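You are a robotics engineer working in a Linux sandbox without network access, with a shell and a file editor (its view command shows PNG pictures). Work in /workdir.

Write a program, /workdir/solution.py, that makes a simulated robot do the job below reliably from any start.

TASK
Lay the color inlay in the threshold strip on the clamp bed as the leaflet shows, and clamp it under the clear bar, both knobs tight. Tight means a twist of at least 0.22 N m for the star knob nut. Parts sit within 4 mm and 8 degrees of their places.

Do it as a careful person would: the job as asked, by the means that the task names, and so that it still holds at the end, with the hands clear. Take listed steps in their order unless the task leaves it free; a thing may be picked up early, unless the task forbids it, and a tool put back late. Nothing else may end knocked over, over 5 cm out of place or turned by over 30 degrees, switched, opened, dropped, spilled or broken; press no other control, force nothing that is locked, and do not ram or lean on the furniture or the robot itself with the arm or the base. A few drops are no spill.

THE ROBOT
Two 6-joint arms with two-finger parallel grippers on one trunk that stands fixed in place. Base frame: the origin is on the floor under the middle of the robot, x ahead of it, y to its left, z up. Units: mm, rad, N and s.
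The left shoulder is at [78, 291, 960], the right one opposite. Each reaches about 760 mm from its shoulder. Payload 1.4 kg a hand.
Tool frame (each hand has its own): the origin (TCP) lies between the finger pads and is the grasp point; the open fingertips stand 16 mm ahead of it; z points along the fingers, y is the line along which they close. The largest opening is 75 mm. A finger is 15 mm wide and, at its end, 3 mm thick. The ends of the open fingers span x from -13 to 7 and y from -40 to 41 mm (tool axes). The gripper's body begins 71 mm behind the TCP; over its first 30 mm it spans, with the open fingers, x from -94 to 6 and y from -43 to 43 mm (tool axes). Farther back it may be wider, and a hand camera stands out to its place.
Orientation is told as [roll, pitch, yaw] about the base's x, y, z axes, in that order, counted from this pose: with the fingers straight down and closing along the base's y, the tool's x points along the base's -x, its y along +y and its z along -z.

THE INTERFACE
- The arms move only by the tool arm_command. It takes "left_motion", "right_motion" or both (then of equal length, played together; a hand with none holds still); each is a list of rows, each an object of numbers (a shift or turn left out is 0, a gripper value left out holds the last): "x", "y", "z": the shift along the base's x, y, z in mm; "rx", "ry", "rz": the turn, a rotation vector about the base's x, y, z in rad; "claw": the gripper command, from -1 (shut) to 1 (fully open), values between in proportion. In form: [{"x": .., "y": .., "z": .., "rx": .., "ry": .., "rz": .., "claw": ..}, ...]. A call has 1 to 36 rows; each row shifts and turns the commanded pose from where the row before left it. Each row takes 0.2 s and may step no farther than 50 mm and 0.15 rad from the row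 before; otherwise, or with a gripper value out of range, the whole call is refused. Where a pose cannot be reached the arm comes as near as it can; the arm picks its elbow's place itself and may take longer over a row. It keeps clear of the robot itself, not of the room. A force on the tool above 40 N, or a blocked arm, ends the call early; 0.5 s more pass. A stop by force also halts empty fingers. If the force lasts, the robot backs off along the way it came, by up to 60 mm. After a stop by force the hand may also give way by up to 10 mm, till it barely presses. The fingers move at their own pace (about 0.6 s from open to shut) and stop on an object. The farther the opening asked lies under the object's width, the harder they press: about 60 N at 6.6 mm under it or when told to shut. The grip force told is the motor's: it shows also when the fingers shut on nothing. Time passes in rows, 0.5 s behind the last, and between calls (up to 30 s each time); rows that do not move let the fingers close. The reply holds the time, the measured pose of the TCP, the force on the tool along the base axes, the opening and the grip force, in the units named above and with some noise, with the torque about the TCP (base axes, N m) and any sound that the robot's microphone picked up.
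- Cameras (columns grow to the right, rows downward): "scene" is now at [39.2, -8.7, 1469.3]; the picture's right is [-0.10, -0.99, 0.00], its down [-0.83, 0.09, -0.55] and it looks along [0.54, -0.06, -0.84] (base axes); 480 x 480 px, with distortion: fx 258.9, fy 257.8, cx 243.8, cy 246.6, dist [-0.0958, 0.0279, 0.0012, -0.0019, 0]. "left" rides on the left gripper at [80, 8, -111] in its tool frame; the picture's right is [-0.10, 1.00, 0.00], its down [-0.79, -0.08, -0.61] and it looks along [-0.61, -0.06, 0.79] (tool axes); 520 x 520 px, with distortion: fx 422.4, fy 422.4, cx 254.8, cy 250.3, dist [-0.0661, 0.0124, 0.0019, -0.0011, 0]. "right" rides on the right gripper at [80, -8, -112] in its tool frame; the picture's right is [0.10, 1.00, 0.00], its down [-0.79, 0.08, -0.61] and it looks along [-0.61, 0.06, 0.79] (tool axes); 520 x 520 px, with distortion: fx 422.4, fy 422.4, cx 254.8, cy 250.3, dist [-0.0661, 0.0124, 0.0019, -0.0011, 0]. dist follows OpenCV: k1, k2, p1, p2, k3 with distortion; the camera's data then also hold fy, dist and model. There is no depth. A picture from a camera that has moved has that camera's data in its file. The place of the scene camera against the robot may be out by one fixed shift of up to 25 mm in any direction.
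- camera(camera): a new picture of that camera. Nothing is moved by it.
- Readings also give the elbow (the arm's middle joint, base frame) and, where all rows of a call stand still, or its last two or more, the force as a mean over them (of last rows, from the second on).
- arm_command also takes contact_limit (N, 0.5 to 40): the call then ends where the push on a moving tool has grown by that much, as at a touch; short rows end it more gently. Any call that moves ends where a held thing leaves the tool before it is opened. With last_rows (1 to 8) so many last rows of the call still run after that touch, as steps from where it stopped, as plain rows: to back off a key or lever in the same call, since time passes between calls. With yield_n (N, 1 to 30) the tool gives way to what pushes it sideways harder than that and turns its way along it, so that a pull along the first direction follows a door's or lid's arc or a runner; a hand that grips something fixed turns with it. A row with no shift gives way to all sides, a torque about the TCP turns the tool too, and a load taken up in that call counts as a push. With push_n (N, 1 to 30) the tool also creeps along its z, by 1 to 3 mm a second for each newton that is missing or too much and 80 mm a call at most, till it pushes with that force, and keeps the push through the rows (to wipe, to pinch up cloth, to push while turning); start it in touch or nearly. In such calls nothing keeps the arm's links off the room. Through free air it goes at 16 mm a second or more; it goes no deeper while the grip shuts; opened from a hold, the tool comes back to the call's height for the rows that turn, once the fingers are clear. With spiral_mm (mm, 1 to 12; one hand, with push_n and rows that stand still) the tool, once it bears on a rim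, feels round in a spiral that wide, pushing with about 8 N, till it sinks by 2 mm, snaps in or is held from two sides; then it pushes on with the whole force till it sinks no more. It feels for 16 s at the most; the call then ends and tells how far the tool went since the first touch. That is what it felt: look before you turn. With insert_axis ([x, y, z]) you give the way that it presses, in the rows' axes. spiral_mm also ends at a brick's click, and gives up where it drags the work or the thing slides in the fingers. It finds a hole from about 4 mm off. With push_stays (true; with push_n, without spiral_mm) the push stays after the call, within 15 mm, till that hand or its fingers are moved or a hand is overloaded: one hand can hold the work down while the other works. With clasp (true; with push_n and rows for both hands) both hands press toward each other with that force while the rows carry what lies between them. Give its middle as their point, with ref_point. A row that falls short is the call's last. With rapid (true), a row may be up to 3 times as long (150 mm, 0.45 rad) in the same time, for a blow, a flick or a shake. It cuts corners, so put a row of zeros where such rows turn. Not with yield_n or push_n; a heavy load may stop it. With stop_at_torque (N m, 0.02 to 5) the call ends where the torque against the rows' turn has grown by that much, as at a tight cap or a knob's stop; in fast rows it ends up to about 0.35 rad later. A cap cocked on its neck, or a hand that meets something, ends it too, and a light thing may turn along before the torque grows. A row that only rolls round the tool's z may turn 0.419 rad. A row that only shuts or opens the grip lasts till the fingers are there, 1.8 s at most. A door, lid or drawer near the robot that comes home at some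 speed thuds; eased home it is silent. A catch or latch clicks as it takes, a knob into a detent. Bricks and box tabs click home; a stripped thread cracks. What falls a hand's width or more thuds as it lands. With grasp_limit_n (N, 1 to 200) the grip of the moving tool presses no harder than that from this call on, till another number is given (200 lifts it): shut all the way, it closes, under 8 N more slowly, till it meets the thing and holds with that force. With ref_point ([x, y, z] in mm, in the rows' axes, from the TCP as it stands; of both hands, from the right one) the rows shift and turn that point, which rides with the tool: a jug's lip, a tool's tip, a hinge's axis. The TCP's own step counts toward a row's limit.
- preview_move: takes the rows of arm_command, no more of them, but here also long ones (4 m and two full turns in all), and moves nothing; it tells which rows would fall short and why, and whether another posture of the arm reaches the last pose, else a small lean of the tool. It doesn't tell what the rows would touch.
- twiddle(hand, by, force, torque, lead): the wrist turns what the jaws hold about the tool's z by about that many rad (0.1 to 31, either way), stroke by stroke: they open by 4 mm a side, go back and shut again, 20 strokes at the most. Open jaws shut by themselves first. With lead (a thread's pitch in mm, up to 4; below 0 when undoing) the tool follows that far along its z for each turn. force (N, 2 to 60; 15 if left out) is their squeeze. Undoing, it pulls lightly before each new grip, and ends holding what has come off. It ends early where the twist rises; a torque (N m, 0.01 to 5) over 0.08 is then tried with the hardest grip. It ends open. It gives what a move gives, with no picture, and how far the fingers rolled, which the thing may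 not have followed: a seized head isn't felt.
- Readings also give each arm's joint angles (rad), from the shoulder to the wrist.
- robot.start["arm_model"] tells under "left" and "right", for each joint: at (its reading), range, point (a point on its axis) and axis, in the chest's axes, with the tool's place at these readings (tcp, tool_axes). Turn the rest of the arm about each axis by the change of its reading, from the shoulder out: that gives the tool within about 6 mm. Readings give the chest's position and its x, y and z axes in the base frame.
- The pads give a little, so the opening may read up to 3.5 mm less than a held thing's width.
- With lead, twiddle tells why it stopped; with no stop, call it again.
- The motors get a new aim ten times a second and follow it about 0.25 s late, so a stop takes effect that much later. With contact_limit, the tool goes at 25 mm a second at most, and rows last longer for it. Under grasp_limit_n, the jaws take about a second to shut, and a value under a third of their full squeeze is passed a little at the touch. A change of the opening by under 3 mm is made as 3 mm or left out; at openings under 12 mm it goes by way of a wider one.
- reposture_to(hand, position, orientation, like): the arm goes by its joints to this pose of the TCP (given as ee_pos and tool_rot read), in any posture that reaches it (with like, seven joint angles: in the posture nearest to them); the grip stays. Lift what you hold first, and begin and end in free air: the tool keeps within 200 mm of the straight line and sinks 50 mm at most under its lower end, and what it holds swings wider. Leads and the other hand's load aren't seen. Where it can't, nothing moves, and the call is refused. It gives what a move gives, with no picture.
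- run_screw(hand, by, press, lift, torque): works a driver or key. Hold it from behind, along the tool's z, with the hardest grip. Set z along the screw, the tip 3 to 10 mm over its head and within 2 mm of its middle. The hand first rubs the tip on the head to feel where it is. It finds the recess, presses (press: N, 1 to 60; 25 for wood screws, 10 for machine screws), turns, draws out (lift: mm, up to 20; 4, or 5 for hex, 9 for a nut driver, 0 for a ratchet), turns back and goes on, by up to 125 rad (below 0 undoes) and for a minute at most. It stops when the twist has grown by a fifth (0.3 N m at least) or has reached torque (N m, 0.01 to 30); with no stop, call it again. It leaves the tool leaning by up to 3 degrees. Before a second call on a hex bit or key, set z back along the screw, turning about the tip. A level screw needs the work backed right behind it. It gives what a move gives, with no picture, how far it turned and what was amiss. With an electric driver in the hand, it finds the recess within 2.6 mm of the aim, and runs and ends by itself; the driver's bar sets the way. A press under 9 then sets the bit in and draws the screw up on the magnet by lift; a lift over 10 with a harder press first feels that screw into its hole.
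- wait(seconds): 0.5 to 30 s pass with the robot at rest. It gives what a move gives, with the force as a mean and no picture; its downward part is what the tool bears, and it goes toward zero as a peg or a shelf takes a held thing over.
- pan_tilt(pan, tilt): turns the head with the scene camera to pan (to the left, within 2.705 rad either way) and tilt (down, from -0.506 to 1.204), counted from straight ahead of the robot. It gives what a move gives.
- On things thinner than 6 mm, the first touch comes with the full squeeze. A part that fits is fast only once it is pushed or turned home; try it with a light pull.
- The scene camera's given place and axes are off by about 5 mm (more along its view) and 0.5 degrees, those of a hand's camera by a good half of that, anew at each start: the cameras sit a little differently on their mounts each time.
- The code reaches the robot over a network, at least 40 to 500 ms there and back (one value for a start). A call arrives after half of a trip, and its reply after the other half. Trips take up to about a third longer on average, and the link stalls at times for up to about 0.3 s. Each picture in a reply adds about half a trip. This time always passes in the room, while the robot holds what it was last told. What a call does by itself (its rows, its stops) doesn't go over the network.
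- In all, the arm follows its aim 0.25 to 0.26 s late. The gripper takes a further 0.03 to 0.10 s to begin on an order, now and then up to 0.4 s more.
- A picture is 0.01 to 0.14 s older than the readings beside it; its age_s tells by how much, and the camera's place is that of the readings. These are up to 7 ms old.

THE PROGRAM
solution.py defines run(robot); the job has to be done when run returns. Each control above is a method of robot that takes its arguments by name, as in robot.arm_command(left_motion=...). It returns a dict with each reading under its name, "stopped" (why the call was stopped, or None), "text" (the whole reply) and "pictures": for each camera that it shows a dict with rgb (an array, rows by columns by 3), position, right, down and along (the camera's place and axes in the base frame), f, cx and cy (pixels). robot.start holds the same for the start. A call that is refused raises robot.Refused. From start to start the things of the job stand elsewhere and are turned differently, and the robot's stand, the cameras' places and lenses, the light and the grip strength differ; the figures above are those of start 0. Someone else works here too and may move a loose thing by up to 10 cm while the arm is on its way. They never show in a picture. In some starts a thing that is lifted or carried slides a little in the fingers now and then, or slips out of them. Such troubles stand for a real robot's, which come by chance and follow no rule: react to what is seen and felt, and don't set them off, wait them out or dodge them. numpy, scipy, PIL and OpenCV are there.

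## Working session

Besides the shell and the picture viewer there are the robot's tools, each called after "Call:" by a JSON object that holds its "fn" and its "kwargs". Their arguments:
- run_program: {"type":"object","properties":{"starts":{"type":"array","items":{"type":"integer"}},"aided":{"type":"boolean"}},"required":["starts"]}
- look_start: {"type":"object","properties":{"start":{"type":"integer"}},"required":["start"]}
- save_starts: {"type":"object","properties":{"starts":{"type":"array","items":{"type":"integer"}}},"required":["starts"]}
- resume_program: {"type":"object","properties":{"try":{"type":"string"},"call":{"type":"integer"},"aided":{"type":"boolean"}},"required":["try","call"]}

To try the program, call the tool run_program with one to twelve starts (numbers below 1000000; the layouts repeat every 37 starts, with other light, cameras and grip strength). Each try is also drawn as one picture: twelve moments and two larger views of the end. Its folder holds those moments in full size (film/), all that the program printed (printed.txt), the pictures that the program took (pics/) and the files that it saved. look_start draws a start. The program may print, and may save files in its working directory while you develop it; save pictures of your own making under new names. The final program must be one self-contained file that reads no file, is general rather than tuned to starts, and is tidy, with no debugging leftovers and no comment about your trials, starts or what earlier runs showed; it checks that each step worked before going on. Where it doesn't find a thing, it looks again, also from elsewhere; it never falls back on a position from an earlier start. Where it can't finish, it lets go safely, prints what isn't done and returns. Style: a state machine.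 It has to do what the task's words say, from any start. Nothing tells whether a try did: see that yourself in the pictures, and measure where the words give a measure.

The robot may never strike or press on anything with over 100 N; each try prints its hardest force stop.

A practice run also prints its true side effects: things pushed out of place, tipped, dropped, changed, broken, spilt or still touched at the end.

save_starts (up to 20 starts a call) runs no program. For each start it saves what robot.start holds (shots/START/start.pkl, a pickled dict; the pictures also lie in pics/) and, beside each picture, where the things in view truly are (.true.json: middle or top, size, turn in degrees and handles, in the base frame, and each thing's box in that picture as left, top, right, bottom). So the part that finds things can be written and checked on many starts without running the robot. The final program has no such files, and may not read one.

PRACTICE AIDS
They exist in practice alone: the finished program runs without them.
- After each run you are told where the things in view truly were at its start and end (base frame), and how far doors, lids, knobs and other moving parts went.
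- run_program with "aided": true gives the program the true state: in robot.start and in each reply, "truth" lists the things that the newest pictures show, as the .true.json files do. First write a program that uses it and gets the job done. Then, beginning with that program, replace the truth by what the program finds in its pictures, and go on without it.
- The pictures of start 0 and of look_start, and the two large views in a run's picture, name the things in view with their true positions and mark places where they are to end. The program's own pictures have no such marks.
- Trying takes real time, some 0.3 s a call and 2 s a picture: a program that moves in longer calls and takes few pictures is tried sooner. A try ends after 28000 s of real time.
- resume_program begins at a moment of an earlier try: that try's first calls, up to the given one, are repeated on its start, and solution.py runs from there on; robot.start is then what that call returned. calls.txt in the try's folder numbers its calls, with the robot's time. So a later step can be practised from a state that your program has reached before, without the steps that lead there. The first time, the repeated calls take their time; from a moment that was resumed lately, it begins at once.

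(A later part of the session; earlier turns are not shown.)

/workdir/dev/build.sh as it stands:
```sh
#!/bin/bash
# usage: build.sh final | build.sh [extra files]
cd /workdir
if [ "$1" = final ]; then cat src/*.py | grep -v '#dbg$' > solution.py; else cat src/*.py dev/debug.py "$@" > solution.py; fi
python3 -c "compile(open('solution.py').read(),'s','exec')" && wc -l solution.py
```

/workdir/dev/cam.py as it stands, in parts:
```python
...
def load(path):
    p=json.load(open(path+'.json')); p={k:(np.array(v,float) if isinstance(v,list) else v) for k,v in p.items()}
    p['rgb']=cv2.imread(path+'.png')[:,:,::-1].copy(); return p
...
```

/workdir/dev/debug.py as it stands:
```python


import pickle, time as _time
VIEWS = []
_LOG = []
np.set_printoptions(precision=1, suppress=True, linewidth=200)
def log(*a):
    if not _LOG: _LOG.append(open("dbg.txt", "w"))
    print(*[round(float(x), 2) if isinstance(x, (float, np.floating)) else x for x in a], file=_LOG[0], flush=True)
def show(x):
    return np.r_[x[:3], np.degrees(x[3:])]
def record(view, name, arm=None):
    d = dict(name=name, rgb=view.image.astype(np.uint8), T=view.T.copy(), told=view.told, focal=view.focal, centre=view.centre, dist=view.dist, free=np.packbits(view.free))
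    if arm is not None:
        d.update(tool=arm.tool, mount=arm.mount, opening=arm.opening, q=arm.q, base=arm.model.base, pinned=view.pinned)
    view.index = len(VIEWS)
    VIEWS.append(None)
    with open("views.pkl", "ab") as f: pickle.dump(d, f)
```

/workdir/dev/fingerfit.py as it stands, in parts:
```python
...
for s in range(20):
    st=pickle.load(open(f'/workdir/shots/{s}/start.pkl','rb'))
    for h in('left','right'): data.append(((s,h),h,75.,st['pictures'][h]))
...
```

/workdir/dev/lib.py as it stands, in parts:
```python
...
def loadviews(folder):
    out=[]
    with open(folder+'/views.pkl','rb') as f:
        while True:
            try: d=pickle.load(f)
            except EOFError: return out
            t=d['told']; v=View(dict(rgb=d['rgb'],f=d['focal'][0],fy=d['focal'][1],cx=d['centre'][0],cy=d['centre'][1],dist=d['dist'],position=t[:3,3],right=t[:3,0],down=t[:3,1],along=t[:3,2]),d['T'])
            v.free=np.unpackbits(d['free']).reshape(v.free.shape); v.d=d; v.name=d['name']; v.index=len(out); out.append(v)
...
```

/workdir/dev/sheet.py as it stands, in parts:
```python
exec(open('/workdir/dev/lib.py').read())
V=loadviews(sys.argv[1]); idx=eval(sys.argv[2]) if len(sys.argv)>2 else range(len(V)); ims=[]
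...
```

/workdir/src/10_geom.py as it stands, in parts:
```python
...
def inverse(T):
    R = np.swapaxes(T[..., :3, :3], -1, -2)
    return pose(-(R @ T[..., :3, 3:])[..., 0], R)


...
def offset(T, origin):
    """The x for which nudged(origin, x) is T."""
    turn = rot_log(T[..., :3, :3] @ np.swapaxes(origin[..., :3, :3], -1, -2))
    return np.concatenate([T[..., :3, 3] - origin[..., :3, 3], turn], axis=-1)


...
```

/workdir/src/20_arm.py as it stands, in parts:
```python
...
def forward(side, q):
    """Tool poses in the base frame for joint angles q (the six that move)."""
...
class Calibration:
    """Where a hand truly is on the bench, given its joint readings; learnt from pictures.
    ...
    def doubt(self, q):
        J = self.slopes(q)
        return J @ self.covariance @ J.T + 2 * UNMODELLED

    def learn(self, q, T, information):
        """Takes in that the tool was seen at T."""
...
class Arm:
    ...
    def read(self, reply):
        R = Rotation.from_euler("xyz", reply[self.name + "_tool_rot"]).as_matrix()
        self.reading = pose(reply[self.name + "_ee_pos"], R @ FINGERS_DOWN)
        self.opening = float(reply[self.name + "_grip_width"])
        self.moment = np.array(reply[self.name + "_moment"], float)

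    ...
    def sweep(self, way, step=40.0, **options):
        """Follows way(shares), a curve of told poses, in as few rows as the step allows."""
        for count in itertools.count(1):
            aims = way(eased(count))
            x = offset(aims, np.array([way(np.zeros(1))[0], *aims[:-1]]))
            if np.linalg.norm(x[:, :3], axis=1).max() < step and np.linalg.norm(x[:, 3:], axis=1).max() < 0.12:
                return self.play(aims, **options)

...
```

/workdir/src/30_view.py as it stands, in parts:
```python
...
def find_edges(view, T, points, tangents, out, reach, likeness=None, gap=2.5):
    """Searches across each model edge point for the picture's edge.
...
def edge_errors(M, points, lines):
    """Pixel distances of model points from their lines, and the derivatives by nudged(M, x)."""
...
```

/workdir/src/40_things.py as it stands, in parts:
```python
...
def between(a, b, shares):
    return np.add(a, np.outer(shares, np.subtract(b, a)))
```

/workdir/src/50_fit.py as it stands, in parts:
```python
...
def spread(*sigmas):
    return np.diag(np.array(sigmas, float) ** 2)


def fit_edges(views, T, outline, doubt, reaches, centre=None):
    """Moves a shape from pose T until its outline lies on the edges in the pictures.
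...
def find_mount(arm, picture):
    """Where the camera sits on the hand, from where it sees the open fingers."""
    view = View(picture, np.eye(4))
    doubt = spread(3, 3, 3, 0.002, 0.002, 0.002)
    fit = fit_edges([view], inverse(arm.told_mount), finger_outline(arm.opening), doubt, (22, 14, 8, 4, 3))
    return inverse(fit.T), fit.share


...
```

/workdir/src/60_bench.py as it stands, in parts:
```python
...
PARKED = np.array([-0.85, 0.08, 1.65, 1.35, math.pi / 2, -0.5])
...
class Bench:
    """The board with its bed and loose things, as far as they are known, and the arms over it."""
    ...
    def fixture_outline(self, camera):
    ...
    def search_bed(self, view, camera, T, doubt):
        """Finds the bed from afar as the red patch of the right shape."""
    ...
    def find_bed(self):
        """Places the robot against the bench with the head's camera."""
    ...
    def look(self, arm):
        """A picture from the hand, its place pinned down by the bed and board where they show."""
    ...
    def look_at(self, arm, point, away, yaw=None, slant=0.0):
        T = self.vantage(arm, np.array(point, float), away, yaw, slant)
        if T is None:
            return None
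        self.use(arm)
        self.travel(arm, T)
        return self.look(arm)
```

Call:
{"fn": "run_program", "kwargs": {"starts": [0,2,5,6,7,9,12,14,17,18]}}

```text
start 0: the program ran to its end; ended at 78 s after 36 calls; force stops 0; side effects: none; picture: runs/009_start0/film.png
truly, at the start (base frame, mm): grooved threshold strip middle [418.0, -133.0, 758.0], turned 84.0 degrees; blue inlay piece middle [563.0, 237.0, 758.0], turned 37.0 degrees; blue inlay piece middle [561.0, -391.0, 758.0], turned -163.0 degrees; brown inlay piece middle [637.0, -390.0, 758.0], turned -166.0 degrees; brown inlay piece middle [374.0, -341.0, 750.0], turned 48.0 degrees; green inlay piece middle [467.0, -441.0, 758.0], turned 116.0 degrees; green inlay piece middle [408.0, 228.0, 758.0], turned -170.0 degrees; pink inlay piece middle [644.0, 197.0, 758.0], turned -41.0 degrees; pink inlay piece middle [418.0, 326.0, 758.0], turned 1.0 degrees; black inlay piece middle [481.0, 302.0, 758.0], turned -128.0 degrees; black inlay piece middle [498.0, -344.0, 758.0], turned -97.0 degrees; clear pressure bar middle [721.0, -102.0, 755.0], turned 106.0 degrees; star knob nut middle [433.0, 172.0, 763.0], turned -160.0 degrees; star knob nut middle [601.0, -285.0, 763.0], turned -172.0 degrees; inlay parts board middle [547.0, -70.0, 746.0], turned -90.0 degrees; inlay clamp bed middle [567.0, -70.0, 782.0], turned -90.0 degrees
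truly, at the end (base frame, mm): grooved threshold strip middle [418.0, -133.0, 758.0], turned 84.0 degrees; blue inlay piece middle [563.0, 237.0, 758.0], turned 37.0 degrees; blue inlay piece middle [561.0, -391.0, 758.0], turned -163.0 degrees; brown inlay piece middle [637.0, -390.0, 758.0], turned -166.0 degrees; brown inlay piece middle [374.0, -341.0, 750.0], turned 48.0 degrees; green inlay piece middle [467.0, -441.0, 758.0], turned 116.0 degrees; green inlay piece middle [408.0, 228.0, 758.0], turned -170.0 degrees; pink inlay piece middle [644.0, 197.0, 758.0], turned -41.0 degrees; pink inlay piece middle [418.0, 326.0, 758.0], turned 1.0 degrees; black inlay piece middle [481.0, 302.0, 758.0], turned -128.0 degrees; black inlay piece middle [498.0, -344.0, 758.0], turned -97.0 degrees; clear pressure bar middle [721.0, -102.0, 755.0], turned 106.0 degrees; star knob nut middle [433.0, 172.0, 763.0], turned -160.0 degrees; star knob nut middle [601.0, -285.0, 763.0], turned -172.0 degrees; inlay clamp bed middle [567.0, -70.0, 782.0], turned -90.0 degrees; inlay parts board middle [547.0, -70.0, 746.0], turned -90.0 degrees
ok

start 2: the program ran to its end; ended at 75 s after 36 calls; force stops 0; side effects: none; picture: runs/009_start2/film.png
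truly, at the start (base frame, mm): grooved threshold strip middle [412.0, 105.0, 758.0], turned -96.0 degrees; blue inlay piece middle [351.0, 319.0, 758.0], turned -73.0 degrees; blue inlay piece middle [608.0, -272.0, 758.0], turned -97.0 degrees; brown inlay piece middle [579.0, -188.0, 758.0], turned -12.0 degrees; brown inlay piece middle [497.0, -355.0, 758.0], turned 19.0 degrees; green inlay piece middle [557.0, -331.0, 758.0], turned 53.0 degrees; green inlay piece middle [466.0, 402.0, 758.0], turned 37.0 degrees; pink inlay piece middle [544.0, 420.0, 758.0], turned 175.0 degrees; pink inlay piece middle [543.0, 356.0, 758.0], turned -110.0 degrees; black inlay piece middle [377.0, 415.0, 758.0], turned -156.0 degrees; black inlay piece middle [334.0, -199.0, 754.0], turned 102.0 degrees; clear pressure bar middle [710.0, -48.0, 746.0], turned -90.0 degrees; star knob nut middle [422.0, 287.0, 763.0], turned -52.0 degrees; star knob nut middle [509.0, -200.0, 763.0], turned -18.0 degrees; inlay clamp bed middle [517.0, 30.0, 782.0], turned -90.0 degrees; inlay parts board middle [497.0, 30.0, 746.0], turned -90.0 degrees
truly, at the end (base frame, mm): grooved threshold strip middle [412.0, 105.0, 758.0], turned -96.0 degrees; blue inlay piece middle [351.0, 319.0, 758.0], turned -73.0 degrees; blue inlay piece middle [608.0, -272.0, 758.0], turned -97.0 degrees; brown inlay piece middle [579.0, -188.0, 758.0], turned -12.0 degrees; brown inlay piece middle [497.0, -355.0, 758.0], turned 19.0 degrees; green inlay piece middle [557.0, -331.0, 758.0], turned 53.0 degrees; green inlay piece middle [466.0, 402.0, 758.0], turned 37.0 degrees; pink inlay piece middle [544.0, 420.0, 758.0], turned 175.0 degrees; pink inlay piece middle [543.0, 356.0, 758.0], turned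 -110.0 degrees; black inlay piece middle [377.0, 415.0, 758.0], turned -156.0 degrees; black inlay piece middle [334.0, -199.0, 754.0], turned 102.0 degrees; clear pressure bar middle [710.0, -48.0, 746.0], turned -90.0 degrees; star knob nut middle [422.0, 287.0, 763.0], turned -52.0 degrees; star knob nut middle [509.0, -200.0, 763.0], turned -18.0 degrees; inlay clamp bed middle [517.0, 30.0, 782.0], turned -90.0 degrees; inlay parts board middle [497.0, 30.0, 746.0], turned -90.0 degrees
ok

start 5: the program ran to its end; ended at 82 s after 36 calls; force stops 0; side effects: none; picture: runs/009_start5/film.png
truly, at the start (base frame, mm): grooved threshold strip middle [338.0, 91.0, 757.0], turned 90.0 degrees; blue inlay piece middle [428.0, 342.0, 758.0], turned -26.0 degrees; blue inlay piece middle [574.0, -265.0, 758.0], turned -108.0 degrees; brown inlay piece middle [446.0, -298.0, 758.0], turned -145.0 degrees; brown inlay piece middle [509.0, -241.0, 758.0], turned -178.0 degrees; green inlay piece middle [381.0, -132.0, 758.0], turned 78.0 degrees; green inlay piece middle [609.0, 323.0, 758.0], turned 34.0 degrees; pink inlay piece middle [535.0, 474.0, 758.0], turned -86.0 degrees; pink inlay piece middle [471.0, 485.0, 756.0], turned -110.0 degrees; black inlay piece middle [510.0, 303.0, 758.0], turned 70.0 degrees; black inlay piece middle [330.0, -362.0, 746.0], turned 77.0 degrees; clear pressure bar middle [617.0, 80.0, 758.0], turned -90.0 degrees; star knob nut middle [544.0, 409.0, 763.0], turned 45.0 degrees; star knob nut middle [590.0, -197.0, 763.0], turned 148.0 degrees; folded crew t-shirt middle [521.0, -709.0, 769.0], turned -89.0 degrees; folded crew t-shirt middle [538.0, -704.0, 749.0], turned -91.0 degrees
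truly, at the end (base frame, mm): grooved threshold strip middle [338.0, 91.0, 757.0], turned 90.0 degrees; blue inlay piece middle [428.0, 342.0, 758.0], turned -26.0 degrees; blue inlay piece middle [574.0, -265.0, 758.0], turned -108.0 degrees; brown inlay piece middle [446.0, -298.0, 758.0], turned -145.0 degrees; brown inlay piece middle [509.0, -241.0, 758.0], turned -178.0 degrees; green inlay piece middle [381.0, -132.0, 758.0], turned 78.0 degrees; green inlay piece middle [609.0, 323.0, 758.0], turned 34.0 degrees; pink inlay piece middle [535.0, 474.0, 758.0], turned -86.0 degrees; pink inlay piece middle [471.0, 485.0, 756.0], turned -110.0 degrees; black inlay piece middle [510.0, 303.0, 758.0], turned 70.0 degrees; black inlay piece middle [330.0, -362.0, 746.0], turned 77.0 degrees; clear pressure bar middle [617.0, 80.0, 758.0], turned -90.0 degrees; star knob nut middle [544.0, 409.0, 763.0], turned 45.0 degrees; star knob nut middle [590.0, -197.0, 763.0], turned 148.0 degrees; inlay clamp bed middle [517.0, 80.0, 782.0], turned -90.0 degrees; inlay parts board middle [497.0, 80.0, 746.0], turned -90.0 degrees
ok

start 6: the program ran to its end; ended at 76 s after 36 calls; force stops 0; side effects: none; picture: runs/009_start6/film.png
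truly, at the start (base frame, mm): grooved threshold strip middle [452.0, 30.0, 758.0], turned -90.0 degrees; blue inlay piece middle [430.0, 375.0, 758.0], turned -132.0 degrees; blue inlay piece middle [401.0, -427.0, 746.0], turned 162.0 degrees; brown inlay piece middle [401.0, -356.0, 758.0], turned -15.0 degrees; brown inlay piece middle [460.0, -197.0, 758.0], turned 125.0 degrees; green inlay piece middle [654.0, -247.0, 758.0], turned 117.0 degrees; green inlay piece middle [572.0, 364.0, 758.0], turned -101.0 degrees; pink inlay piece middle [389.0, 313.0, 758.0], turned -48.0 degrees; pink inlay piece middle [631.0, 401.0, 758.0], turned 31.0 degrees; black inlay piece middle [505.0, 448.0, 755.0], turned 33.0 degrees; black inlay piece middle [471.0, -271.0, 758.0], turned -119.0 degrees; clear pressure bar middle [685.0, -4.0, 758.0], turned -95.0 degrees; star knob nut middle [646.0, 335.0, 763.0], turned -101.0 degrees; star knob nut middle [474.0, -420.0, 751.0], turned -8.0 degrees
truly, at the end (base frame, mm): grooved threshold strip middle [452.0, 30.0, 758.0], turned -90.0 degrees; blue inlay piece middle [430.0, 375.0, 758.0], turned -132.0 degrees; blue inlay piece middle [401.0, -427.0, 746.0], turned 162.0 degrees; brown inlay piece middle [401.0, -356.0, 758.0], turned -15.0 degrees; brown inlay piece middle [460.0, -197.0, 758.0], turned 125.0 degrees; green inlay piece middle [654.0, -247.0, 758.0], turned 117.0 degrees; green inlay piece middle [572.0, 364.0, 758.0], turned -101.0 degrees; pink inlay piece middle [389.0, 313.0, 758.0], turned -48.0 degrees; pink inlay piece middle [631.0, 401.0, 758.0], turned 31.0 degrees; black inlay piece middle [505.0, 448.0, 755.0], turned 33.0 degrees; black inlay piece middle [471.0, -271.0, 758.0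], turned -119.0 degrees; clear pressure bar middle [685.0, -4.0, 758.0], turned -95.0 degrees; star knob nut middle [646.0, 335.0, 763.0], turned -101.0 degrees; star knob nut middle [474.0, -420.0, 751.0], turned -8.0 degrees; inlay clamp bed middle [567.0, 30.0, 782.0], turned -90.0 degrees; inlay parts board middle [547.0, 30.0, 746.0], turned -90.0 degrees
ok

start 7: the program ran to its end; ended at 73 s after 36 calls; force stops 0; side effects: none; picture: runs/009_start7/film.png
truly, at the start (base frame, mm): grooved threshold strip middle [402.0, -93.0, 758.0], turned -90.0 degrees; blue inlay piece middle [562.0, 280.0, 758.0], turned -82.0 degrees; blue inlay piece middle [580.0, -313.0, 758.0], turned -89.0 degrees; brown inlay piece middle [375.0, -295.0, 752.0], turned -105.0 degrees; brown inlay piece middle [545.0, -248.0, 758.0], turned 173.0 degrees; green inlay piece middle [403.0, -352.0, 758.0], turned 98.0 degrees; green inlay piece middle [472.0, 206.0, 758.0], turned 55.0 degrees; pink inlay piece middle [419.0, 371.0, 758.0], turned -177.0 degrees; pink inlay piece middle [472.0, 269.0, 758.0], turned 112.0 degrees; black inlay piece middle [567.0, 390.0, 753.0], turned -4.0 degrees; black inlay piece middle [649.0, -291.0, 758.0], turned -127.0 degrees; clear pressure bar middle [729.0, -85.0, 754.0], turned -77.0 degrees; star knob nut middle [617.0, 303.0, 763.0], turned -93.0 degrees; star knob nut middle [579.0, -389.0, 763.0], turned 59.0 degrees; inlay parts board middle [547.0, -20.0, 746.0], turned -90.0 degrees; inlay clamp bed middle [567.0, -20.0, 782.0], turned -90.0 degrees
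truly, at the end (base frame, mm): grooved threshold strip middle [402.0, -93.0, 758.0], turned -90.0 degrees; blue inlay piece middle [562.0, 280.0, 758.0], turned -82.0 degrees; blue inlay piece middle [580.0, -313.0, 758.0], turned -89.0 degrees; brown inlay piece middle [375.0, -295.0, 752.0], turned -105.0 degrees; brown inlay piece middle [545.0, -248.0, 758.0], turned 173.0 degrees; green inlay piece middle [403.0, -352.0, 758.0], turned 98.0 degrees; green inlay piece middle [472.0, 206.0, 758.0], turned 55.0 degrees; pink inlay piece middle [419.0, 371.0, 758.0], turned -177.0 degrees; pink inlay piece middle [472.0, 269.0, 758.0], turned 112.0 degrees; black inlay piece middle [567.0, 390.0, 753.0], turned -4.0 degrees; black inlay piece middle [649.0, -291.0, 758.0], turned -127.0 degrees; clear pressure bar middle [729.0, -85.0, 754.0], turned -77.0 degrees; star knob nut middle [617.0, 303.0, 763.0], turned -93.0 degrees; star knob nut middle [579.0, -389.0, 763.0], turned 59.0 degrees; inlay clamp bed middle [567.0, -20.0, 782.0], turned -90.0 degrees; inlay parts board middle [547.0, -20.0, 746.0], turned -90.0 degrees
ok

start 9: the program ran to its end; ended at 76 s after 36 calls; force stops 0; side effects: none; picture: runs/009_start9/film.png
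truly, at the start (base frame, mm): grooved threshold strip middle [432.0, -58.0, 758.0], turned -80.0 degrees; blue inlay piece middle [574.0, 330.0, 758.0], turned -115.0 degrees; blue inlay piece middle [543.0, -324.0, 758.0], turned 3.0 degrees; brown inlay piece middle [612.0, -340.0, 758.0], turned 84.0 degrees; brown inlay piece middle [372.0, -395.0, 751.0], turned 107.0 degrees; green inlay piece middle [473.0, -398.0, 758.0], turned 121.0 degrees; green inlay piece middle [431.0, 317.0, 758.0], turned 180.0 degrees; pink inlay piece middle [445.0, 392.0, 754.0], turned 29.0 degrees; pink inlay piece middle [660.0, 315.0, 758.0], turned -128.0 degrees; black inlay piece middle [619.0, 243.0, 758.0], turned -127.0 degrees; black inlay piece middle [437.0, -312.0, 758.0], turned -86.0 degrees; clear pressure bar middle [703.0, -180.0, 758.0], turned -104.0 degrees; star knob nut middle [438.0, 243.0, 763.0], turned -67.0 degrees; star knob nut middle [448.0, -249.0, 763.0], turned 6.0 degrees; inlay parts board middle [547.0, -20.0, 746.0], turned -90.0 degrees; inlay clamp bed middle [567.0, -20.0, 782.0], turned -90.0 degrees
truly, at the end (base frame, mm): grooved threshold strip middle [432.0, -58.0, 758.0], turned -80.0 degrees; blue inlay piece middle [574.0, 330.0, 758.0], turned -115.0 degrees; blue inlay piece middle [543.0, -324.0, 758.0], turned 3.0 degrees; brown inlay piece middle [612.0, -340.0, 758.0], turned 84.0 degrees; brown inlay piece middle [372.0, -395.0, 751.0], turned 107.0 degrees; green inlay piece middle [473.0, -398.0, 758.0], turned 121.0 degrees; green inlay piece middle [431.0, 317.0, 758.0], turned 180.0 degrees; pink inlay piece middle [445.0, 392.0, 754.0], turned 29.0 degrees; pink inlay piece middle [660.0, 315.0, 758.0],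 turned -128.0 degrees; black inlay piece middle [619.0, 243.0, 758.0], turned -127.0 degrees; black inlay piece middle [437.0, -312.0, 758.0], turned -86.0 degrees; clear pressure bar middle [703.0, -180.0, 758.0], turned -104.0 degrees; star knob nut middle [438.0, 243.0, 763.0], turned -67.0 degrees; star knob nut middle [448.0, -249.0, 763.0], turned 6.0 degrees; inlay clamp bed middle [567.0, -20.0, 782.0], turned -90.0 degrees; inlay parts board middle [547.0, -20.0, 746.0], turned -90.0 degrees
ok

start 12: the program ran to its end; ended at 75 s after 36 calls; force stops 0; side effects: none; picture: runs/009_start12/film.png
truly, at the start (base frame, mm): grooved threshold strip middle [452.0, -70.0, 758.0], turned -90.0 degrees; blue inlay piece middle [420.0, 288.0, 758.0], turned -120.0 degrees; blue inlay piece middle [395.0, -277.0, 758.0], turned -142.0 degrees; brown inlay piece middle [432.0, -485.0, 746.0], turned -59.0 degrees; brown inlay piece middle [512.0, -371.0, 758.0], turned -25.0 degrees; green inlay piece middle [517.0, -293.0, 758.0], turned 71.0 degrees; green inlay piece middle [540.0, 286.0, 758.0], turned 97.0 degrees; pink inlay piece middle [438.0, 159.0, 758.0], turned 71.0 degrees; pink inlay piece middle [504.0, 156.0, 758.0], turned -117.0 degrees; black inlay piece middle [488.0, 327.0, 758.0], turned -171.0 degrees; black inlay piece middle [589.0, -303.0, 758.0], turned -38.0 degrees; clear pressure bar middle [710.0, -232.0, 757.0], turned 70.0 degrees; star knob nut middle [462.0, 219.0, 763.0], turned -180.0 degrees; star knob nut middle [521.0, -432.0, 763.0], turned 133.0 degrees; inlay parts board middle [547.0, -70.0, 746.0], turned -90.0 degrees; inlay clamp bed middle [567.0, -70.0, 782.0], turned -90.0 degrees
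truly, at the end (base frame, mm): grooved threshold strip middle [452.0, -70.0, 758.0], turned -90.0 degrees; blue inlay piece middle [420.0, 288.0, 758.0], turned -120.0 degrees; blue inlay piece middle [395.0, -277.0, 758.0], turned -142.0 degrees; brown inlay piece middle [432.0, -485.0, 746.0], turned -59.0 degrees; brown inlay piece middle [512.0, -371.0, 758.0], turned -25.0 degrees; green inlay piece middle [517.0, -293.0, 758.0], turned 71.0 degrees; green inlay piece middle [540.0, 286.0, 758.0], turned 97.0 degrees; pink inlay piece middle [438.0, 159.0, 758.0], turned 71.0 degrees; pink inlay piece middle [504.0, 156.0, 758.0], turned -117.0 degrees; black inlay piece middle [488.0, 327.0, 758.0], turned -171.0 degrees; black inlay piece middle [589.0, -303.0, 758.0], turned -38.0 degrees; clear pressure bar middle [710.0, -232.0, 757.0], turned 70.0 degrees; star knob nut middle [462.0, 219.0, 763.0], turned -180.0 degrees; star knob nut middle [521.0, -432.0, 763.0], turned 133.0 degrees; inlay clamp bed middle [567.0, -70.0, 782.0], turned -90.0 degrees; inlay parts board middle [547.0, -70.0, 746.0], turned -90.0 degrees
ok

start 14: the program ran to its end; ended at 70 s after 36 calls; force stops 0; side effects: none; picture: runs/009_start14/film.png
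truly, at the start (base frame, mm): grooved threshold strip middle [295.0, 23.0, 758.0], turned -85.0 degrees; blue inlay piece middle [337.0, 210.0, 758.0], turned -80.0 degrees; blue inlay piece middle [417.0, -409.0, 758.0], turned 131.0 degrees; brown inlay piece middle [370.0, -333.0, 758.0], turned -25.0 degrees; brown inlay piece middle [502.0, -356.0, 758.0], turned 56.0 degrees; green inlay piece middle [348.0, -434.0, 746.0], turned 106.0 degrees; pink inlay piece middle [410.0, 224.0, 758.0], turned -143.0 degrees; pink inlay piece middle [352.0, 331.0, 758.0], turned -155.0 degrees; black inlay piece middle [401.0, 393.0, 752.0], turned 178.0 degrees; black inlay piece middle [585.0, -306.0, 758.0], turned -88.0 degrees; clear pressure bar middle [612.0, -22.0, 755.0], turned 85.0 degrees; star knob nut middle [524.0, 217.0, 763.0], turned 46.0 degrees; star knob nut middle [310.0, -303.0, 763.0], turned -98.0 degrees; inlay clamp bed middle [467.0, -20.0, 782.0], turned -90.0 degrees; inlay parts board middle [447.0, -20.0, 746.0], turned -90.0 degrees
truly, at the end (base frame, mm): grooved threshold strip middle [295.0, 23.0, 758.0], turned -85.0 degrees; blue inlay piece middle [337.0, 210.0, 758.0], turned -80.0 degrees; blue inlay piece middle [417.0, -409.0, 758.0], turned 131.0 degrees; brown inlay piece middle [370.0, -333.0, 758.0], turned -25.0 degrees; brown inlay piece middle [502.0, -356.0, 758.0], turned 56.0 degrees; green inlay piece middle [348.0, -434.0, 746.0], turned 106.0 degrees; green inlay piece middle [506.0, 341.0, 758.0], turned -12.0 degrees; pink inlay piece middle [410.0, 224.0, 758.0], turned -143.0 degrees; pink inlay piece middle [352.0, 331.0, 758.0], turned -155.0 degrees; black inlay piece middle [401.0, 393.0, 752.0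], turned 178.0 degrees; black inlay piece middle [585.0, -306.0, 758.0], turned -88.0 degrees; clear pressure bar middle [612.0, -22.0, 755.0], turned 85.0 degrees; star knob nut middle [524.0, 217.0, 763.0], turned 46.0 degrees; star knob nut middle [310.0, -303.0, 763.0], turned -98.0 degrees; inlay clamp bed middle [467.0, -20.0, 782.0], turned -90.0 degrees; inlay parts board middle [447.0, -20.0, 746.0], turned -90.0 degrees
ok

start 17: the program ran to its end; ended at 74 s after 36 calls; force stops 0; side effects: none; picture: runs/009_start17/film.png
truly, at the start (base frame, mm): grooved threshold strip middle [402.0, 30.0, 758.0], turned -90.0 degrees; blue inlay piece middle [639.0, -224.0, 758.0], turned -55.0 degrees; brown inlay piece middle [578.0, -256.0, 758.0], turned 167.0 degrees; brown inlay piece middle [320.0, -301.0, 750.0], turned 133.0 degrees; green inlay piece middle [517.0, -213.0, 758.0], turned 121.0 degrees; green inlay piece middle [486.0, 287.0, 758.0], turned 31.0 degrees; pink inlay piece middle [347.0, 292.0, 758.0], turned -130.0 degrees; pink inlay piece middle [404.0, 260.0, 758.0], turned -75.0 degrees; black inlay piece middle [359.0, 388.0, 758.0], turned -132.0 degrees; black inlay piece middle [396.0, -220.0, 758.0], turned 75.0 degrees; clear pressure bar middle [617.0, 30.0, 758.0], turned -90.0 degrees; star knob nut middle [473.0, 373.0, 763.0], turned -41.0 degrees; star knob nut middle [486.0, -433.0, 751.0], turned -52.0 degrees; inlay clamp bed middle [517.0, 30.0, 782.0], turned -90.0 degrees; inlay parts board middle [497.0, 30.0, 746.0], turned -90.0 degrees
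truly, at the end (base frame, mm): grooved threshold strip middle [402.0, 30.0, 758.0], turned -90.0 degrees; blue inlay piece middle [545.0, 377.0, 758.0], turned 120.0 degrees; blue inlay piece middle [639.0, -224.0, 758.0], turned -55.0 degrees; brown inlay piece middle [578.0, -256.0, 758.0], turned 167.0 degrees; brown inlay piece middle [320.0, -301.0, 750.0], turned 133.0 degrees; green inlay piece middle [517.0, -213.0, 758.0], turned 121.0 degrees; green inlay piece middle [486.0, 287.0, 758.0], turned 31.0 degrees; pink inlay piece middle [347.0, 292.0, 758.0], turned -130.0 degrees; pink inlay piece middle [404.0, 260.0, 758.0], turned -75.0 degrees; black inlay piece middle [359.0, 388.0, 758.0], turned -132.0 degrees; black inlay piece middle [396.0, -220.0, 758.0], turned 75.0 degrees; clear pressure bar middle [617.0, 30.0, 758.0], turned -90.0 degrees; star knob nut middle [473.0, 373.0, 763.0], turned -41.0 degrees; star knob nut middle [486.0, -433.0, 751.0], turned -52.0 degrees; inlay clamp bed middle [517.0, 30.0, 782.0], turned -90.0 degrees; inlay parts board middle [497.0, 30.0, 746.0], turned -90.0 degrees
ok

start 18: the program ran to its end; ended at 72 s after 36 calls; force stops 0; side effects: none; picture: runs/009_start18/film.png
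truly, at the start (base frame, mm): grooved threshold strip middle [299.0, 105.0, 758.0], turned -86.0 degrees; blue inlay piece middle [323.0, 453.0, 758.0], turned -41.0 degrees; blue inlay piece middle [622.0, -116.0, 746.0], turned 180.0 degrees; brown inlay piece middle [421.0, -349.0, 746.0], turned 169.0 degrees; brown inlay piece middle [316.0, -368.0, 746.0], turned -30.0 degrees; green inlay piece middle [533.0, -266.0, 758.0], turned -69.0 degrees; green inlay piece middle [407.0, 310.0, 758.0], turned -85.0 degrees; pink inlay piece middle [407.0, 375.0, 758.0], turned -90.0 degrees; pink inlay piece middle [307.0, 322.0, 758.0], turned -152.0 degrees; black inlay piece middle [493.0, -163.0, 758.0], turned -20.0 degrees; clear pressure bar middle [634.0, 78.0, 754.0], turned -74.0 degrees; star knob nut middle [477.0, 366.0, 763.0], turned -1.0 degrees; star knob nut middle [328.0, -301.0, 763.0], turned 162.0 degrees; inlay clamp bed middle [467.0, 80.0, 782.0], turned -90.0 degrees; inlay parts board middle [447.0, 80.0, 746.0], turned -90.0 degrees; folded crew t-shirt middle [471.0, -709.0, 769.0], turned -89.0 degrees
truly, at the end (base frame, mm): grooved threshold strip middle [299.0, 105.0, 758.0], turned -86.0 degrees; blue inlay piece middle [323.0, 453.0, 758.0], turned -41.0 degrees; blue inlay piece middle [622.0, -116.0, 746.0], turned 180.0 degrees; brown inlay piece middle [421.0, -349.0, 746.0], turned 169.0 degrees; brown inlay piece middle [316.0, -368.0, 746.0], turned -30.0 degrees; green inlay piece middle [533.0, -266.0, 758.0], turned -69.0 degrees; green inlay piece middle [407.0, 310.0, 758.0], turned -85.0 degrees; pink inlay piece middle [407.0, 375.0, 758.0], turned -90.0 degrees; pink inlay piece middle [307.0, 322.0, 758.0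], turned -152.0 degrees; black inlay piece middle [551.0, 406.0, 758.0], turned 124.0 degrees; black inlay piece middle [493.0, -163.0, 758.0], turned -20.0 degrees; clear pressure bar middle [634.0, 78.0, 754.0], turned -74.0 degrees; star knob nut middle [477.0, 366.0, 763.0], turned -1.0 degrees; star knob nut middle [328.0, -301.0, 763.0], turned 162.0 degrees; inlay clamp bed middle [467.0, 80.0, 782.0], turned -90.0 degrees; inlay parts board middle [447.0, 80.0, 746.0], turned -90.0 degrees
ok
```

```bash
cd /workdir && cat > /tmp/a.py <<'E'
exec(open('/workdir/dev/lib.py').read())
QUIET[0]=True
class R: pass
D=[]
for s in (0,2,5,6,7,9,12,14,17,18):
    r=R(); r.start=pickle.load(open(f'/workdir/shots/{s}/start.pkl','rb')); b=Bench(r)
    V=loadviews(f'runs/009_start{s}'); o=[]
    for v in V:
        if v.name=='scene': continue
        if v.name not in b.bed_redness: b.search_bed(v,v.name,np.eye(4),spread(10,10,10,.02,.02,.02))
        f=fit_edges([v],np.eye(4),b.fixture_outline(v.name),spread(10,10,10,.03,.03,.03),(25,12,8,4,2,2))
        T=inverse(f.T)@v.T; t1=T@inverse(v.d['mount']); o.append('%.2f/%.1f'%(f.share,np.linalg.norm(offset(t1,v.d['tool'])[:3]))); v.T=T
        ms=[]
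        for k,(P,Dd,O,l) in enumerate(b.fixture_outline(v.name)(v,v.T[:3,3],2)):
            p,li,sc=find_edges(v,np.eye(4),P,Dd,O,3,l); g=sc>6
            idx=[np.argmin(np.linalg.norm(P-q,axis=1)) for q in p[g]]
            ms.append((k,p[g],li[g],O[idx]))
        D.append(dict(s=s,name=v.name,i=v.index,T=T,ms=ms,q=v.d['q'],mount=v.d['mount'],base=v.d['base']))
    print(s,*o)
pickle.dump(D,open('/tmp/D.pkl','wb'))
# board residuals by edge class
import collections
C=collections.defaultdict(list)
for d in D:
    for k,p,li,O in d['ms'][:2]:
        if not len(p): continue
        e,J=edge_errors(inverse(d['T']),p,li); rate=((J[:,:3]@d['T'][:3,:3].T)*O).sum(1)
        for pp,ee,rr in zip(p,e,rate):
            if k==1: key=('board','x+' if pp[0]>132 else 'x-' if pp[0]<-172 else 'y', 'top' if pp[2]>-4 else 'bot')
            else: key=('bed','x+' if pp[0]>45 else 'x-' if pp[0]<-45 else 'y', 'top' if pp[2]>9 else 'bot')
            C[key].append((-ee/rr,-ee*np.sign(rr)))
for k in sorted(C): a=np.array(C[k]); print(k,len(a),'out mm %.2f px %.2f mad %.2f'%(np.median(a[:,0]),np.median(a[:,1]),np.median(abs(a[:,1]-np.median(a[:,1])))))
E
python3 /tmp/a.py; cat runs/009_start0/dbg.txt
```

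```text
0 0.96/0.0 0.92/0.0 0.91/0.2 0.86/5.7 0.96/2.9 0.94/0.1 0.92/1.2 0.99/1.4 0.98/0.1 0.93/0.2 0.92/0.1 0.88/2.5 0.93/1.2 0.96/0.1 0.90/1.6 0.96/0.7
2 0.97/0.0 0.92/0.2 0.90/0.1 0.99/2.0 0.95/0.4 0.97/0.1 0.91/0.2 0.95/0.7 0.98/0.0 0.94/0.2 0.86/1.4 0.95/3.3 0.93/2.3 0.93/0.6 0.95/3.2 0.95/2.0
5 0.98/0.1 0.96/0.1 0.91/0.1 0.85/0.2 0.94/0.6 0.98/0.3 0.88/11.0 0.91/0.9 0.95/0.1 0.90/0.1 0.86/0.1 0.78/3.9 0.91/0.8 0.87/0.1 0.98/0.9 0.99/1.4
6 0.98/0.0 0.72/1.5 0.85/1.9 0.96/6.0 0.97/0.7 0.95/0.3 0.93/3.2 0.98/1.4 0.96/0.0 0.92/0.2 0.86/1.9 0.96/3.8 0.96/1.5 0.91/0.9 0.95/2.1 0.97/1.1
7 0.96/0.0 0.93/0.1 0.90/0.2 0.82/6.5 0.94/1.6 0.94/0.3 0.93/7.9 0.93/0.5 0.94/0.0 0.92/0.4 0.91/0.1 0.76/5.2 0.95/0.3 0.95/0.1 0.88/0.3 0.99/0.5
9 0.98/0.0 0.76/0.1 0.86/0.1 0.97/2.4 0.96/1.9 0.94/0.2 0.98/3.7 0.99/0.4 0.97/0.1 0.93/0.1 0.88/0.7 0.92/2.9 0.93/1.3 0.97/0.0 0.99/1.9 0.93/0.5
12 0.97/0.0 0.89/0.1 0.92/0.2 0.98/5.1 0.96/0.7 0.93/0.0 0.86/1.1 0.98/1.1 0.95/0.0 0.86/0.1 0.91/0.2 0.94/2.1 0.92/1.2 0.95/0.1 0.94/3.6 0.95/0.4
14 0.94/0.1 0.93/0.2 0.92/0.1 0.76/5.5 0.86/3.5 0.95/0.1 0.91/1.0 1.00/0.5 0.95/0.0 0.97/0.4 0.68/9.5 0.71/12.8 0.92/0.7 0.94/0.1 0.90/3.0 0.93/0.4
17 0.97/0.0 0.75/0.2 0.92/0.0 0.96/5.7 0.94/0.6 0.88/0.1 0.98/1.2 1.00/1.2 0.98/0.0 0.90/0.1 0.86/1.6 0.96/4.5 0.93/1.0 0.88/0.1 0.98/2.0 0.97/0.5
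18 0.96/0.0 0.93/0.2 0.90/0.0 0.83/5.5 0.97/0.5 0.95/0.1 0.96/5.6 0.94/0.2 0.96/0.0 0.97/0.2 0.92/0.1 0.80/1.0 0.93/1.3 0.94/1.0 0.97/2.5 1.00/1.1
('bed', 'x+', 'bot') 61 out mm -0.17 px -0.23 mad 0.10
('bed', 'x+', 'top') 8743 out mm 0.16 px 0.20 mad 0.14
('bed', 'x-', 'bot') 5125 out mm 0.05 px 0.07 mad 0.12
('bed', 'x-', 'top') 2094 out mm -0.02 px -0.03 mad 0.15
('bed', 'y', 'bot') 695 out mm 0.10 px 0.17 mad 0.28
('bed', 'y', 'top') 2166 out mm 0.08 px 0.10 mad 0.17
('board', 'x+', 'top') 8881 out mm -0.13 px -0.13 mad 0.16
('board', 'x-', 'bot') 1918 out mm -0.00 px -0.00 mad 0.11
('board', 'x-', 'top') 144 out mm -0.31 px -0.41 mad 0.49
('board', 'y', 'top') 1717 out mm -0.02 px -0.02 mad 0.15
bed [570.8 -67.9 769. ] -0.11 0.88 521 {'scene': 0.2662176442146301}
look 1 left (0.96, 565) at [-184.2   31.6  250.3] moved [-0.9  4.5  2.7 -0.6 -0.5  1. ]
look 2 left (0.92, 229) at [ -7.2 145.8 134. ] moved [ 1.4 -2.7  1.2 -0.2 -0.3 -0.1]
look 3 left (0.9, 504) at [-18.1 158.5 117.7] moved [ 2.   2.1 -0.3 -0.   0.7  0.3]
look 4 left (0.85, 247) at [-248.8   43.1  209.5] moved [ 3.1 -0.8 -3.6  0.1 -0.2  0. ]
look 5 left (0.61, 177) at [-50.5  73.3 180.7] moved [-1.6 -0.9 -2.1  0.  -0.4 -0.1]
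look 6 left (0.93, 320) at [-56.2  59.8  91. ] moved [ 0.  -0.1 -1.  -0.   0.  -0. ]
look 7 left (0.92, 179) at [-208.2  325.3  233.5] moved [ 2.1  0.9  1.4 -0.1 -0.4 -0. ]
look 8 left (0.98, 133) at [-54.8 319.7 221.1] moved [-0.5 -1.9  2.3 -0.4  0.  -0.1]
[-0.2 -0.4 -1.9  0.8 -0.3  1.   0.   0.   0.2  0.9 -0.5 -0. ] [ 1.7  2.8 -6. ]
look 9 right (0.98, 566) at [-154.5  -22.9  273.4] moved [-1.2  3.4  4.9  0.2 -1.  -0.8]
look 10 right (0.93, 230) at [  -9.9 -148.7  135.6] moved [-0.2 -1.1  1.3  1.2 -1.2  0.2]
look 11 right (0.92, 441) at [ -13.6 -143.1  125.1] moved [ 1.6  0.   0.2 -0.   0.4 -0.2]
look 12 right (0.88, 239) at [-221.4  -44.   224.4] moved [ 0.7  0.1 -3.4 -0.3 -0.1 -0.1]
look 13 right (0.92, 221) at [-23.6 -70.  203. ] moved [-1.1  2.1 -0.1  0.3 -0.3  0.3]
look 14 right (0.96, 315) at [-29.7 -65.3 111.2] moved [ 1.2 -1.8 -0.7 -0.3  0.4 -0.1]
look 15 right (0.91, 184) at [-211.4 -323.5  229.5] moved [ 0.8  0.8 -0.4  0.3 -0.4  0.2]
look 16 right (0.99, 134) at [ -54.  -326.8  220.6] moved [-0.6  0.1  1.3  0.1 -0.1 -0.1]
[-0.4  1.  -1.2 -0.  -0.4  0.3  0.  -0.   0.1  0.4 -0.6 -0. ] [-2.9  3.3 -2.9]
```

```bash
cd /workdir && cat > /tmp/b.py <<'E'
exec(open('/workdir/dev/lib.py').read())
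D=pickle.load(open('/tmp/D.pkl','rb'))
def info(d):
    P=np.vstack([m[1] for m in d['ms']]); l=np.vstack([m[2] for m in d['ms']])
    e,J=edge_errors(inverse(d['T']),P,l); J=J@np.kron(np.eye(2),d['T'][:3,:3].T); w=1/(1+(e/.6)**2)
    tool=d['T']@inverse(d['mount']); A=np.eye(6); A[:3,3:]=np.cross(np.eye(3),tool[:3,3])
    return tool,A.T@(J.T@(J*w[:,None]))@A,P,l,w
for scale in (1,0.15):
  print('scale',scale)
  for s in (0,5,7,14,17):
    for h in('left','right'):
        ds=[d for d in D if d['s']==s and d['name']==h]; m=Calibration(1 if h=='right' else -1,ds[0]['base']); o=[]
        for d in ds:
            tool,H,P,l,w=info(d); m.last_miss=np.eye(4)
            e=edge_errors(inverse(m.tool(d['q'])@d['mount']),P,l)[0]; x=offset(m.tool(d['q']),tool)
            C=m.doubt(d['q']); W=np.linalg.inv(np.eye(6)+H*scale@C)@H*scale
            o.append('%.0fpx/%.0f'%(np.percentile(abs(e[w>.5]),98),x@W@x)); m.learn(d['q'],tool,H*scale)
        m.last_miss=np.eye(4)
        print(s,h,*o,'|',*['%.1f'%np.percentile(abs(edge_errors(inverse(m.tool(d['q'])@d['mount']),*info(d)[2:4])[0]),90) for d in ds])
E
python3 /tmp/b.py; python3 -c "
import numpy as np; print(np.cross(np.eye(3),[1,2,3]))"
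```

```text
scale 1
0 left 9px/0 7px/1 6px/19 3px/43 9px/41 2px/5 6px/4 6px/22 | 0.9 1.7 2.2 2.4 4.3 1.0 0.9 3.1
0 right 10px/0 9px/7 3px/6 4px/23 6px/16 5px/18 4px/9 2px/6 | 1.0 1.6 1.3 0.9 3.2 2.5 1.3 1.2
5 left 36px/4 11px/2 4px/12 3px/10 14px/70 8px/19 13px/54 4px/9 | 1.8 1.7 1.1 2.1 7.7 1.2 1.7 1.3
5 right 20px/4 11px/3 5px/32 3px/23 6px/22 4px/10 9px/15 2px/6 | 1.8 1.2 2.4 2.0 2.3 1.6 1.0 1.1
7 left 35px/2 15px/3 5px/27 3px/23 10px/34 6px/19 10px/48 4px/11 | 2.3 3.4 2.2 3.1 2.7 3.8 1.1 1.5
7 right 7px/1 18px/9 5px/7 2px/19 8px/24 3px/7 4px/7 2px/10 | 2.4 1.5 2.2 1.3 3.1 1.5 1.4 1.2
14 left 25px/3 14px/7 5px/6 3px/22 14px/73 3px/7 5px/3 1px/9 | 1.0 1.6 1.4 1.4 5.1 1.0 0.8 0.8
14 right 32px/2 14px/7 8px/134 6px/72 9px/31 6px/46 5px/22 2px/8 | 1.6 1.4 3.0 2.8 2.9 1.8 0.8 1.3
17 left 21px/1 18px/6 5px/6 2px/50 7px/33 3px/6 3px/3 2px/14 | 1.2 2.0 1.0 1.7 4.4 1.8 1.3 1.2
17 right 15px/1 7px/1 5px/25 4px/48 7px/29 4px/13 6px/9 3px/7 | 0.9 2.1 1.9 1.2 3.9 2.4 0.8 1.2
scale 0.15
0 left 9px/0 7px/1 7px/10 2px/14 9px/27 2px/2 1px/1 5px/11 | 0.9 1.8 2.1 2.4 3.0 1.1 0.8 2.7
0 right 10px/0 9px/3 3px/2 3px/8 5px/9 5px/11 5px/5 1px/2 | 0.9 1.4 1.1 1.2 2.8 2.3 1.2 0.7
5 left 36px/4 12px/1 4px/8 4px/6 14px/50 7px/14 10px/16 4px/6 | 1.8 1.4 1.1 2.2 6.3 1.6 1.6 1.3
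5 right 20px/4 11px/2 6px/17 2px/6 7px/15 3px/6 5px/5 2px/4 | 1.6 1.3 2.2 1.6 2.2 1.5 0.8 1.5
7 left 35px/2 15px/3 5px/14 3px/10 8px/24 6px/12 8px/23 3px/6 | 1.9 2.9 2.2 3.2 2.3 3.4 1.1 1.4
7 right 7px/1 18px/5 7px/6 1px/4 7px/17 3px/4 5px/6 2px/4 | 2.0 1.2 2.2 1.4 2.6 1.4 1.5 1.3
14 left 25px/3 14px/5 6px/5 3px/7 13px/41 3px/7 2px/1 2px/5 | 0.8 1.3 1.6 1.5 4.0 1.2 0.8 1.1
14 right 32px/2 14px/4 8px/65 7px/22 8px/15 6px/20 4px/7 1px/4 | 1.1 1.4 3.1 2.6 2.9 1.7 0.7 1.2
17 left 21px/1 18px/3 7px/5 2px/10 7px/20 3px/4 3px/2 3px/6 | 0.9 2.2 1.1 1.6 3.9 1.9 1.2 1.4
17 right 15px/1 7px/1 5px/11 4px/13 7px/17 4px/8 3px/3 2px/3 | 0.6 1.8 1.7 1.4 2.9 2.6 0.8 1.1
[[ 0. -3.  2.]
 [ 3.  0. -1.]
 [-2.  1.  0.]]
```

```bash
cd /workdir && cat > dev/t_lash.py <<'E'
def run(robot):
    b = Bench(robot)
    for arm in b.arms:
        arm.mount, share = find_mount(arm, robot.start["pictures"][arm.name])
        q0 = arm.q
        arm.sweep(lambda s: forward(arm.side, between(q0, PARKED, s)))
    b.find_bed()
    arm = b.arms[0]; s = arm.side
    b.look_at(arm, (0, -20*s, 10), 430, 0, 0.3)
    b.look_at(arm, (0, -100*s, 10), 260, -1.2*s, 0.2)
    b.look_at(arm, (0, -100*s, 10), 250, 1.6*s, 0.5)
    q0 = arm.q
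    for j in range(6):
        for d in (0.12, -0.12):
            q1 = q0.copy(); q1[j] += d
            arm.sweep(lambda t: forward(arm.side, between(q0, q1, t)))
            arm.sweep(lambda t: forward(arm.side, between(q1, q0, t)), rest=2)
            b.look(arm)
    rs = np.random.RandomState(0)
    for k in range(30):
        b.look_at(arm, (0, rs.uniform(40, 130), 10), rs.uniform(190, 330), rs.uniform(-2.2, 2.2), rs.uniform(0, .7))
E
dev/build.sh dev/t_lash.py
```

```text
935 solution.py
```

Call:
{"fn": "run_program", "kwargs": {"starts": [14,5]}}

```text
start 14: the program ran to its end; ended at 193 s after 107 calls; force stops 0; side effects: none; picture: runs/010_start14/film.png
truly, at the start (base frame, mm): grooved threshold strip middle [295.0, 23.0, 758.0], turned -85.0 degrees; blue inlay piece middle [337.0, 210.0, 758.0], turned -80.0 degrees; blue inlay piece middle [417.0, -409.0, 758.0], turned 131.0 degrees; brown inlay piece middle [370.0, -333.0, 758.0], turned -25.0 degrees; brown inlay piece middle [502.0, -356.0, 758.0], turned 56.0 degrees; green inlay piece middle [348.0, -434.0, 746.0], turned 106.0 degrees; pink inlay piece middle [410.0, 224.0, 758.0], turned -143.0 degrees; pink inlay piece middle [352.0, 331.0, 758.0], turned -155.0 degrees; black inlay piece middle [401.0, 393.0, 752.0], turned 178.0 degrees; black inlay piece middle [585.0, -306.0, 758.0], turned -88.0 degrees; clear pressure bar middle [612.0, -22.0, 755.0], turned 85.0 degrees; star knob nut middle [524.0, 217.0, 763.0], turned 46.0 degrees; star knob nut middle [310.0, -303.0, 763.0], turned -98.0 degrees; inlay clamp bed middle [467.0, -20.0, 782.0], turned -90.0 degrees; inlay parts board middle [447.0, -20.0, 746.0], turned -90.0 degrees
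truly, at the end (base frame, mm): grooved threshold strip middle [295.0, 23.0, 758.0], turned -85.0 degrees; blue inlay piece middle [337.0, 210.0, 758.0], turned -80.0 degrees; blue inlay piece middle [417.0, -409.0, 758.0], turned 131.0 degrees; brown inlay piece middle [370.0, -333.0, 758.0], turned -25.0 degrees; brown inlay piece middle [502.0, -356.0, 758.0], turned 56.0 degrees; green inlay piece middle [348.0, -434.0, 746.0], turned 106.0 degrees; green inlay piece middle [506.0, 341.0, 758.0], turned -12.0 degrees; pink inlay piece middle [410.0, 224.0, 758.0], turned -143.0 degrees; pink inlay piece middle [352.0, 331.0, 758.0], turned -155.0 degrees; black inlay piece middle [401.0, 393.0, 752.0], turned 178.0 degrees; black inlay piece middle [585.0, -306.0, 758.0], turned -88.0 degrees; clear pressure bar middle [612.0, -22.0, 755.0], turned 85.0 degrees; star knob nut middle [524.0, 217.0, 763.0], turned 46.0 degrees; star knob nut middle [310.0, -303.0, 763.0], turned -98.0 degrees; inlay clamp bed middle [467.0, -20.0, 782.0], turned -90.0 degrees; inlay parts board middle [447.0, -20.0, 746.0], turned -90.0 degrees

start 5: the program ran to its end; ended at 230 s after 107 calls; force stops 0; side effects: none; picture: runs/010_start5/film.png
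truly, at the start (base frame, mm): grooved threshold strip middle [338.0, 91.0, 757.0], turned 90.0 degrees; blue inlay piece middle [428.0, 342.0, 758.0], turned -26.0 degrees; blue inlay piece middle [574.0, -265.0, 758.0], turned -108.0 degrees; brown inlay piece middle [446.0, -298.0, 758.0], turned -145.0 degrees; brown inlay piece middle [509.0, -241.0, 758.0], turned -178.0 degrees; green inlay piece middle [381.0, -132.0, 758.0], turned 78.0 degrees; green inlay piece middle [609.0, 323.0, 758.0], turned 34.0 degrees; pink inlay piece middle [535.0, 474.0, 758.0], turned -86.0 degrees; pink inlay piece middle [471.0, 485.0, 756.0], turned -110.0 degrees; black inlay piece middle [510.0, 303.0, 758.0], turned 70.0 degrees; black inlay piece middle [330.0, -362.0, 746.0], turned 77.0 degrees; clear pressure bar middle [617.0, 80.0, 758.0], turned -90.0 degrees; star knob nut middle [544.0, 409.0, 763.0], turned 45.0 degrees; star knob nut middle [590.0, -197.0, 763.0], turned 148.0 degrees; folded crew t-shirt middle [521.0, -709.0, 769.0], turned -89.0 degrees; folded crew t-shirt middle [538.0, -704.0, 749.0], turned -91.0 degrees
truly, at the end (base frame, mm): grooved threshold strip middle [338.0, 91.0, 757.0], turned 90.0 degrees; blue inlay piece middle [428.0, 342.0, 758.0], turned -26.0 degrees; blue inlay piece middle [574.0, -265.0, 758.0], turned -108.0 degrees; brown inlay piece middle [446.0, -298.0, 758.0], turned -145.0 degrees; brown inlay piece middle [509.0, -241.0, 758.0], turned -178.0 degrees; green inlay piece middle [381.0, -132.0, 758.0], turned 78.0 degrees; green inlay piece middle [609.0, 323.0, 758.0], turned 34.0 degrees; pink inlay piece middle [535.0, 474.0, 758.0], turned -86.0 degrees; pink inlay piece middle [471.0, 485.0,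 756.0], turned -110.0 degrees; black inlay piece middle [510.0, 303.0, 758.0], turned 70.0 degrees; black inlay piece middle [330.0, -362.0, 746.0], turned 77.0 degrees; clear pressure bar middle [617.0, 80.0, 758.0], turned -90.0 degrees; star knob nut middle [544.0, 409.0, 763.0], turned 45.0 degrees; star knob nut middle [590.0, -197.0, 763.0], turned 148.0 degrees; inlay clamp bed middle [517.0, 80.0, 782.0], turned -90.0 degrees; inlay parts board middle [497.0, 80.0, 746.0], turned -90.0 degrees
```

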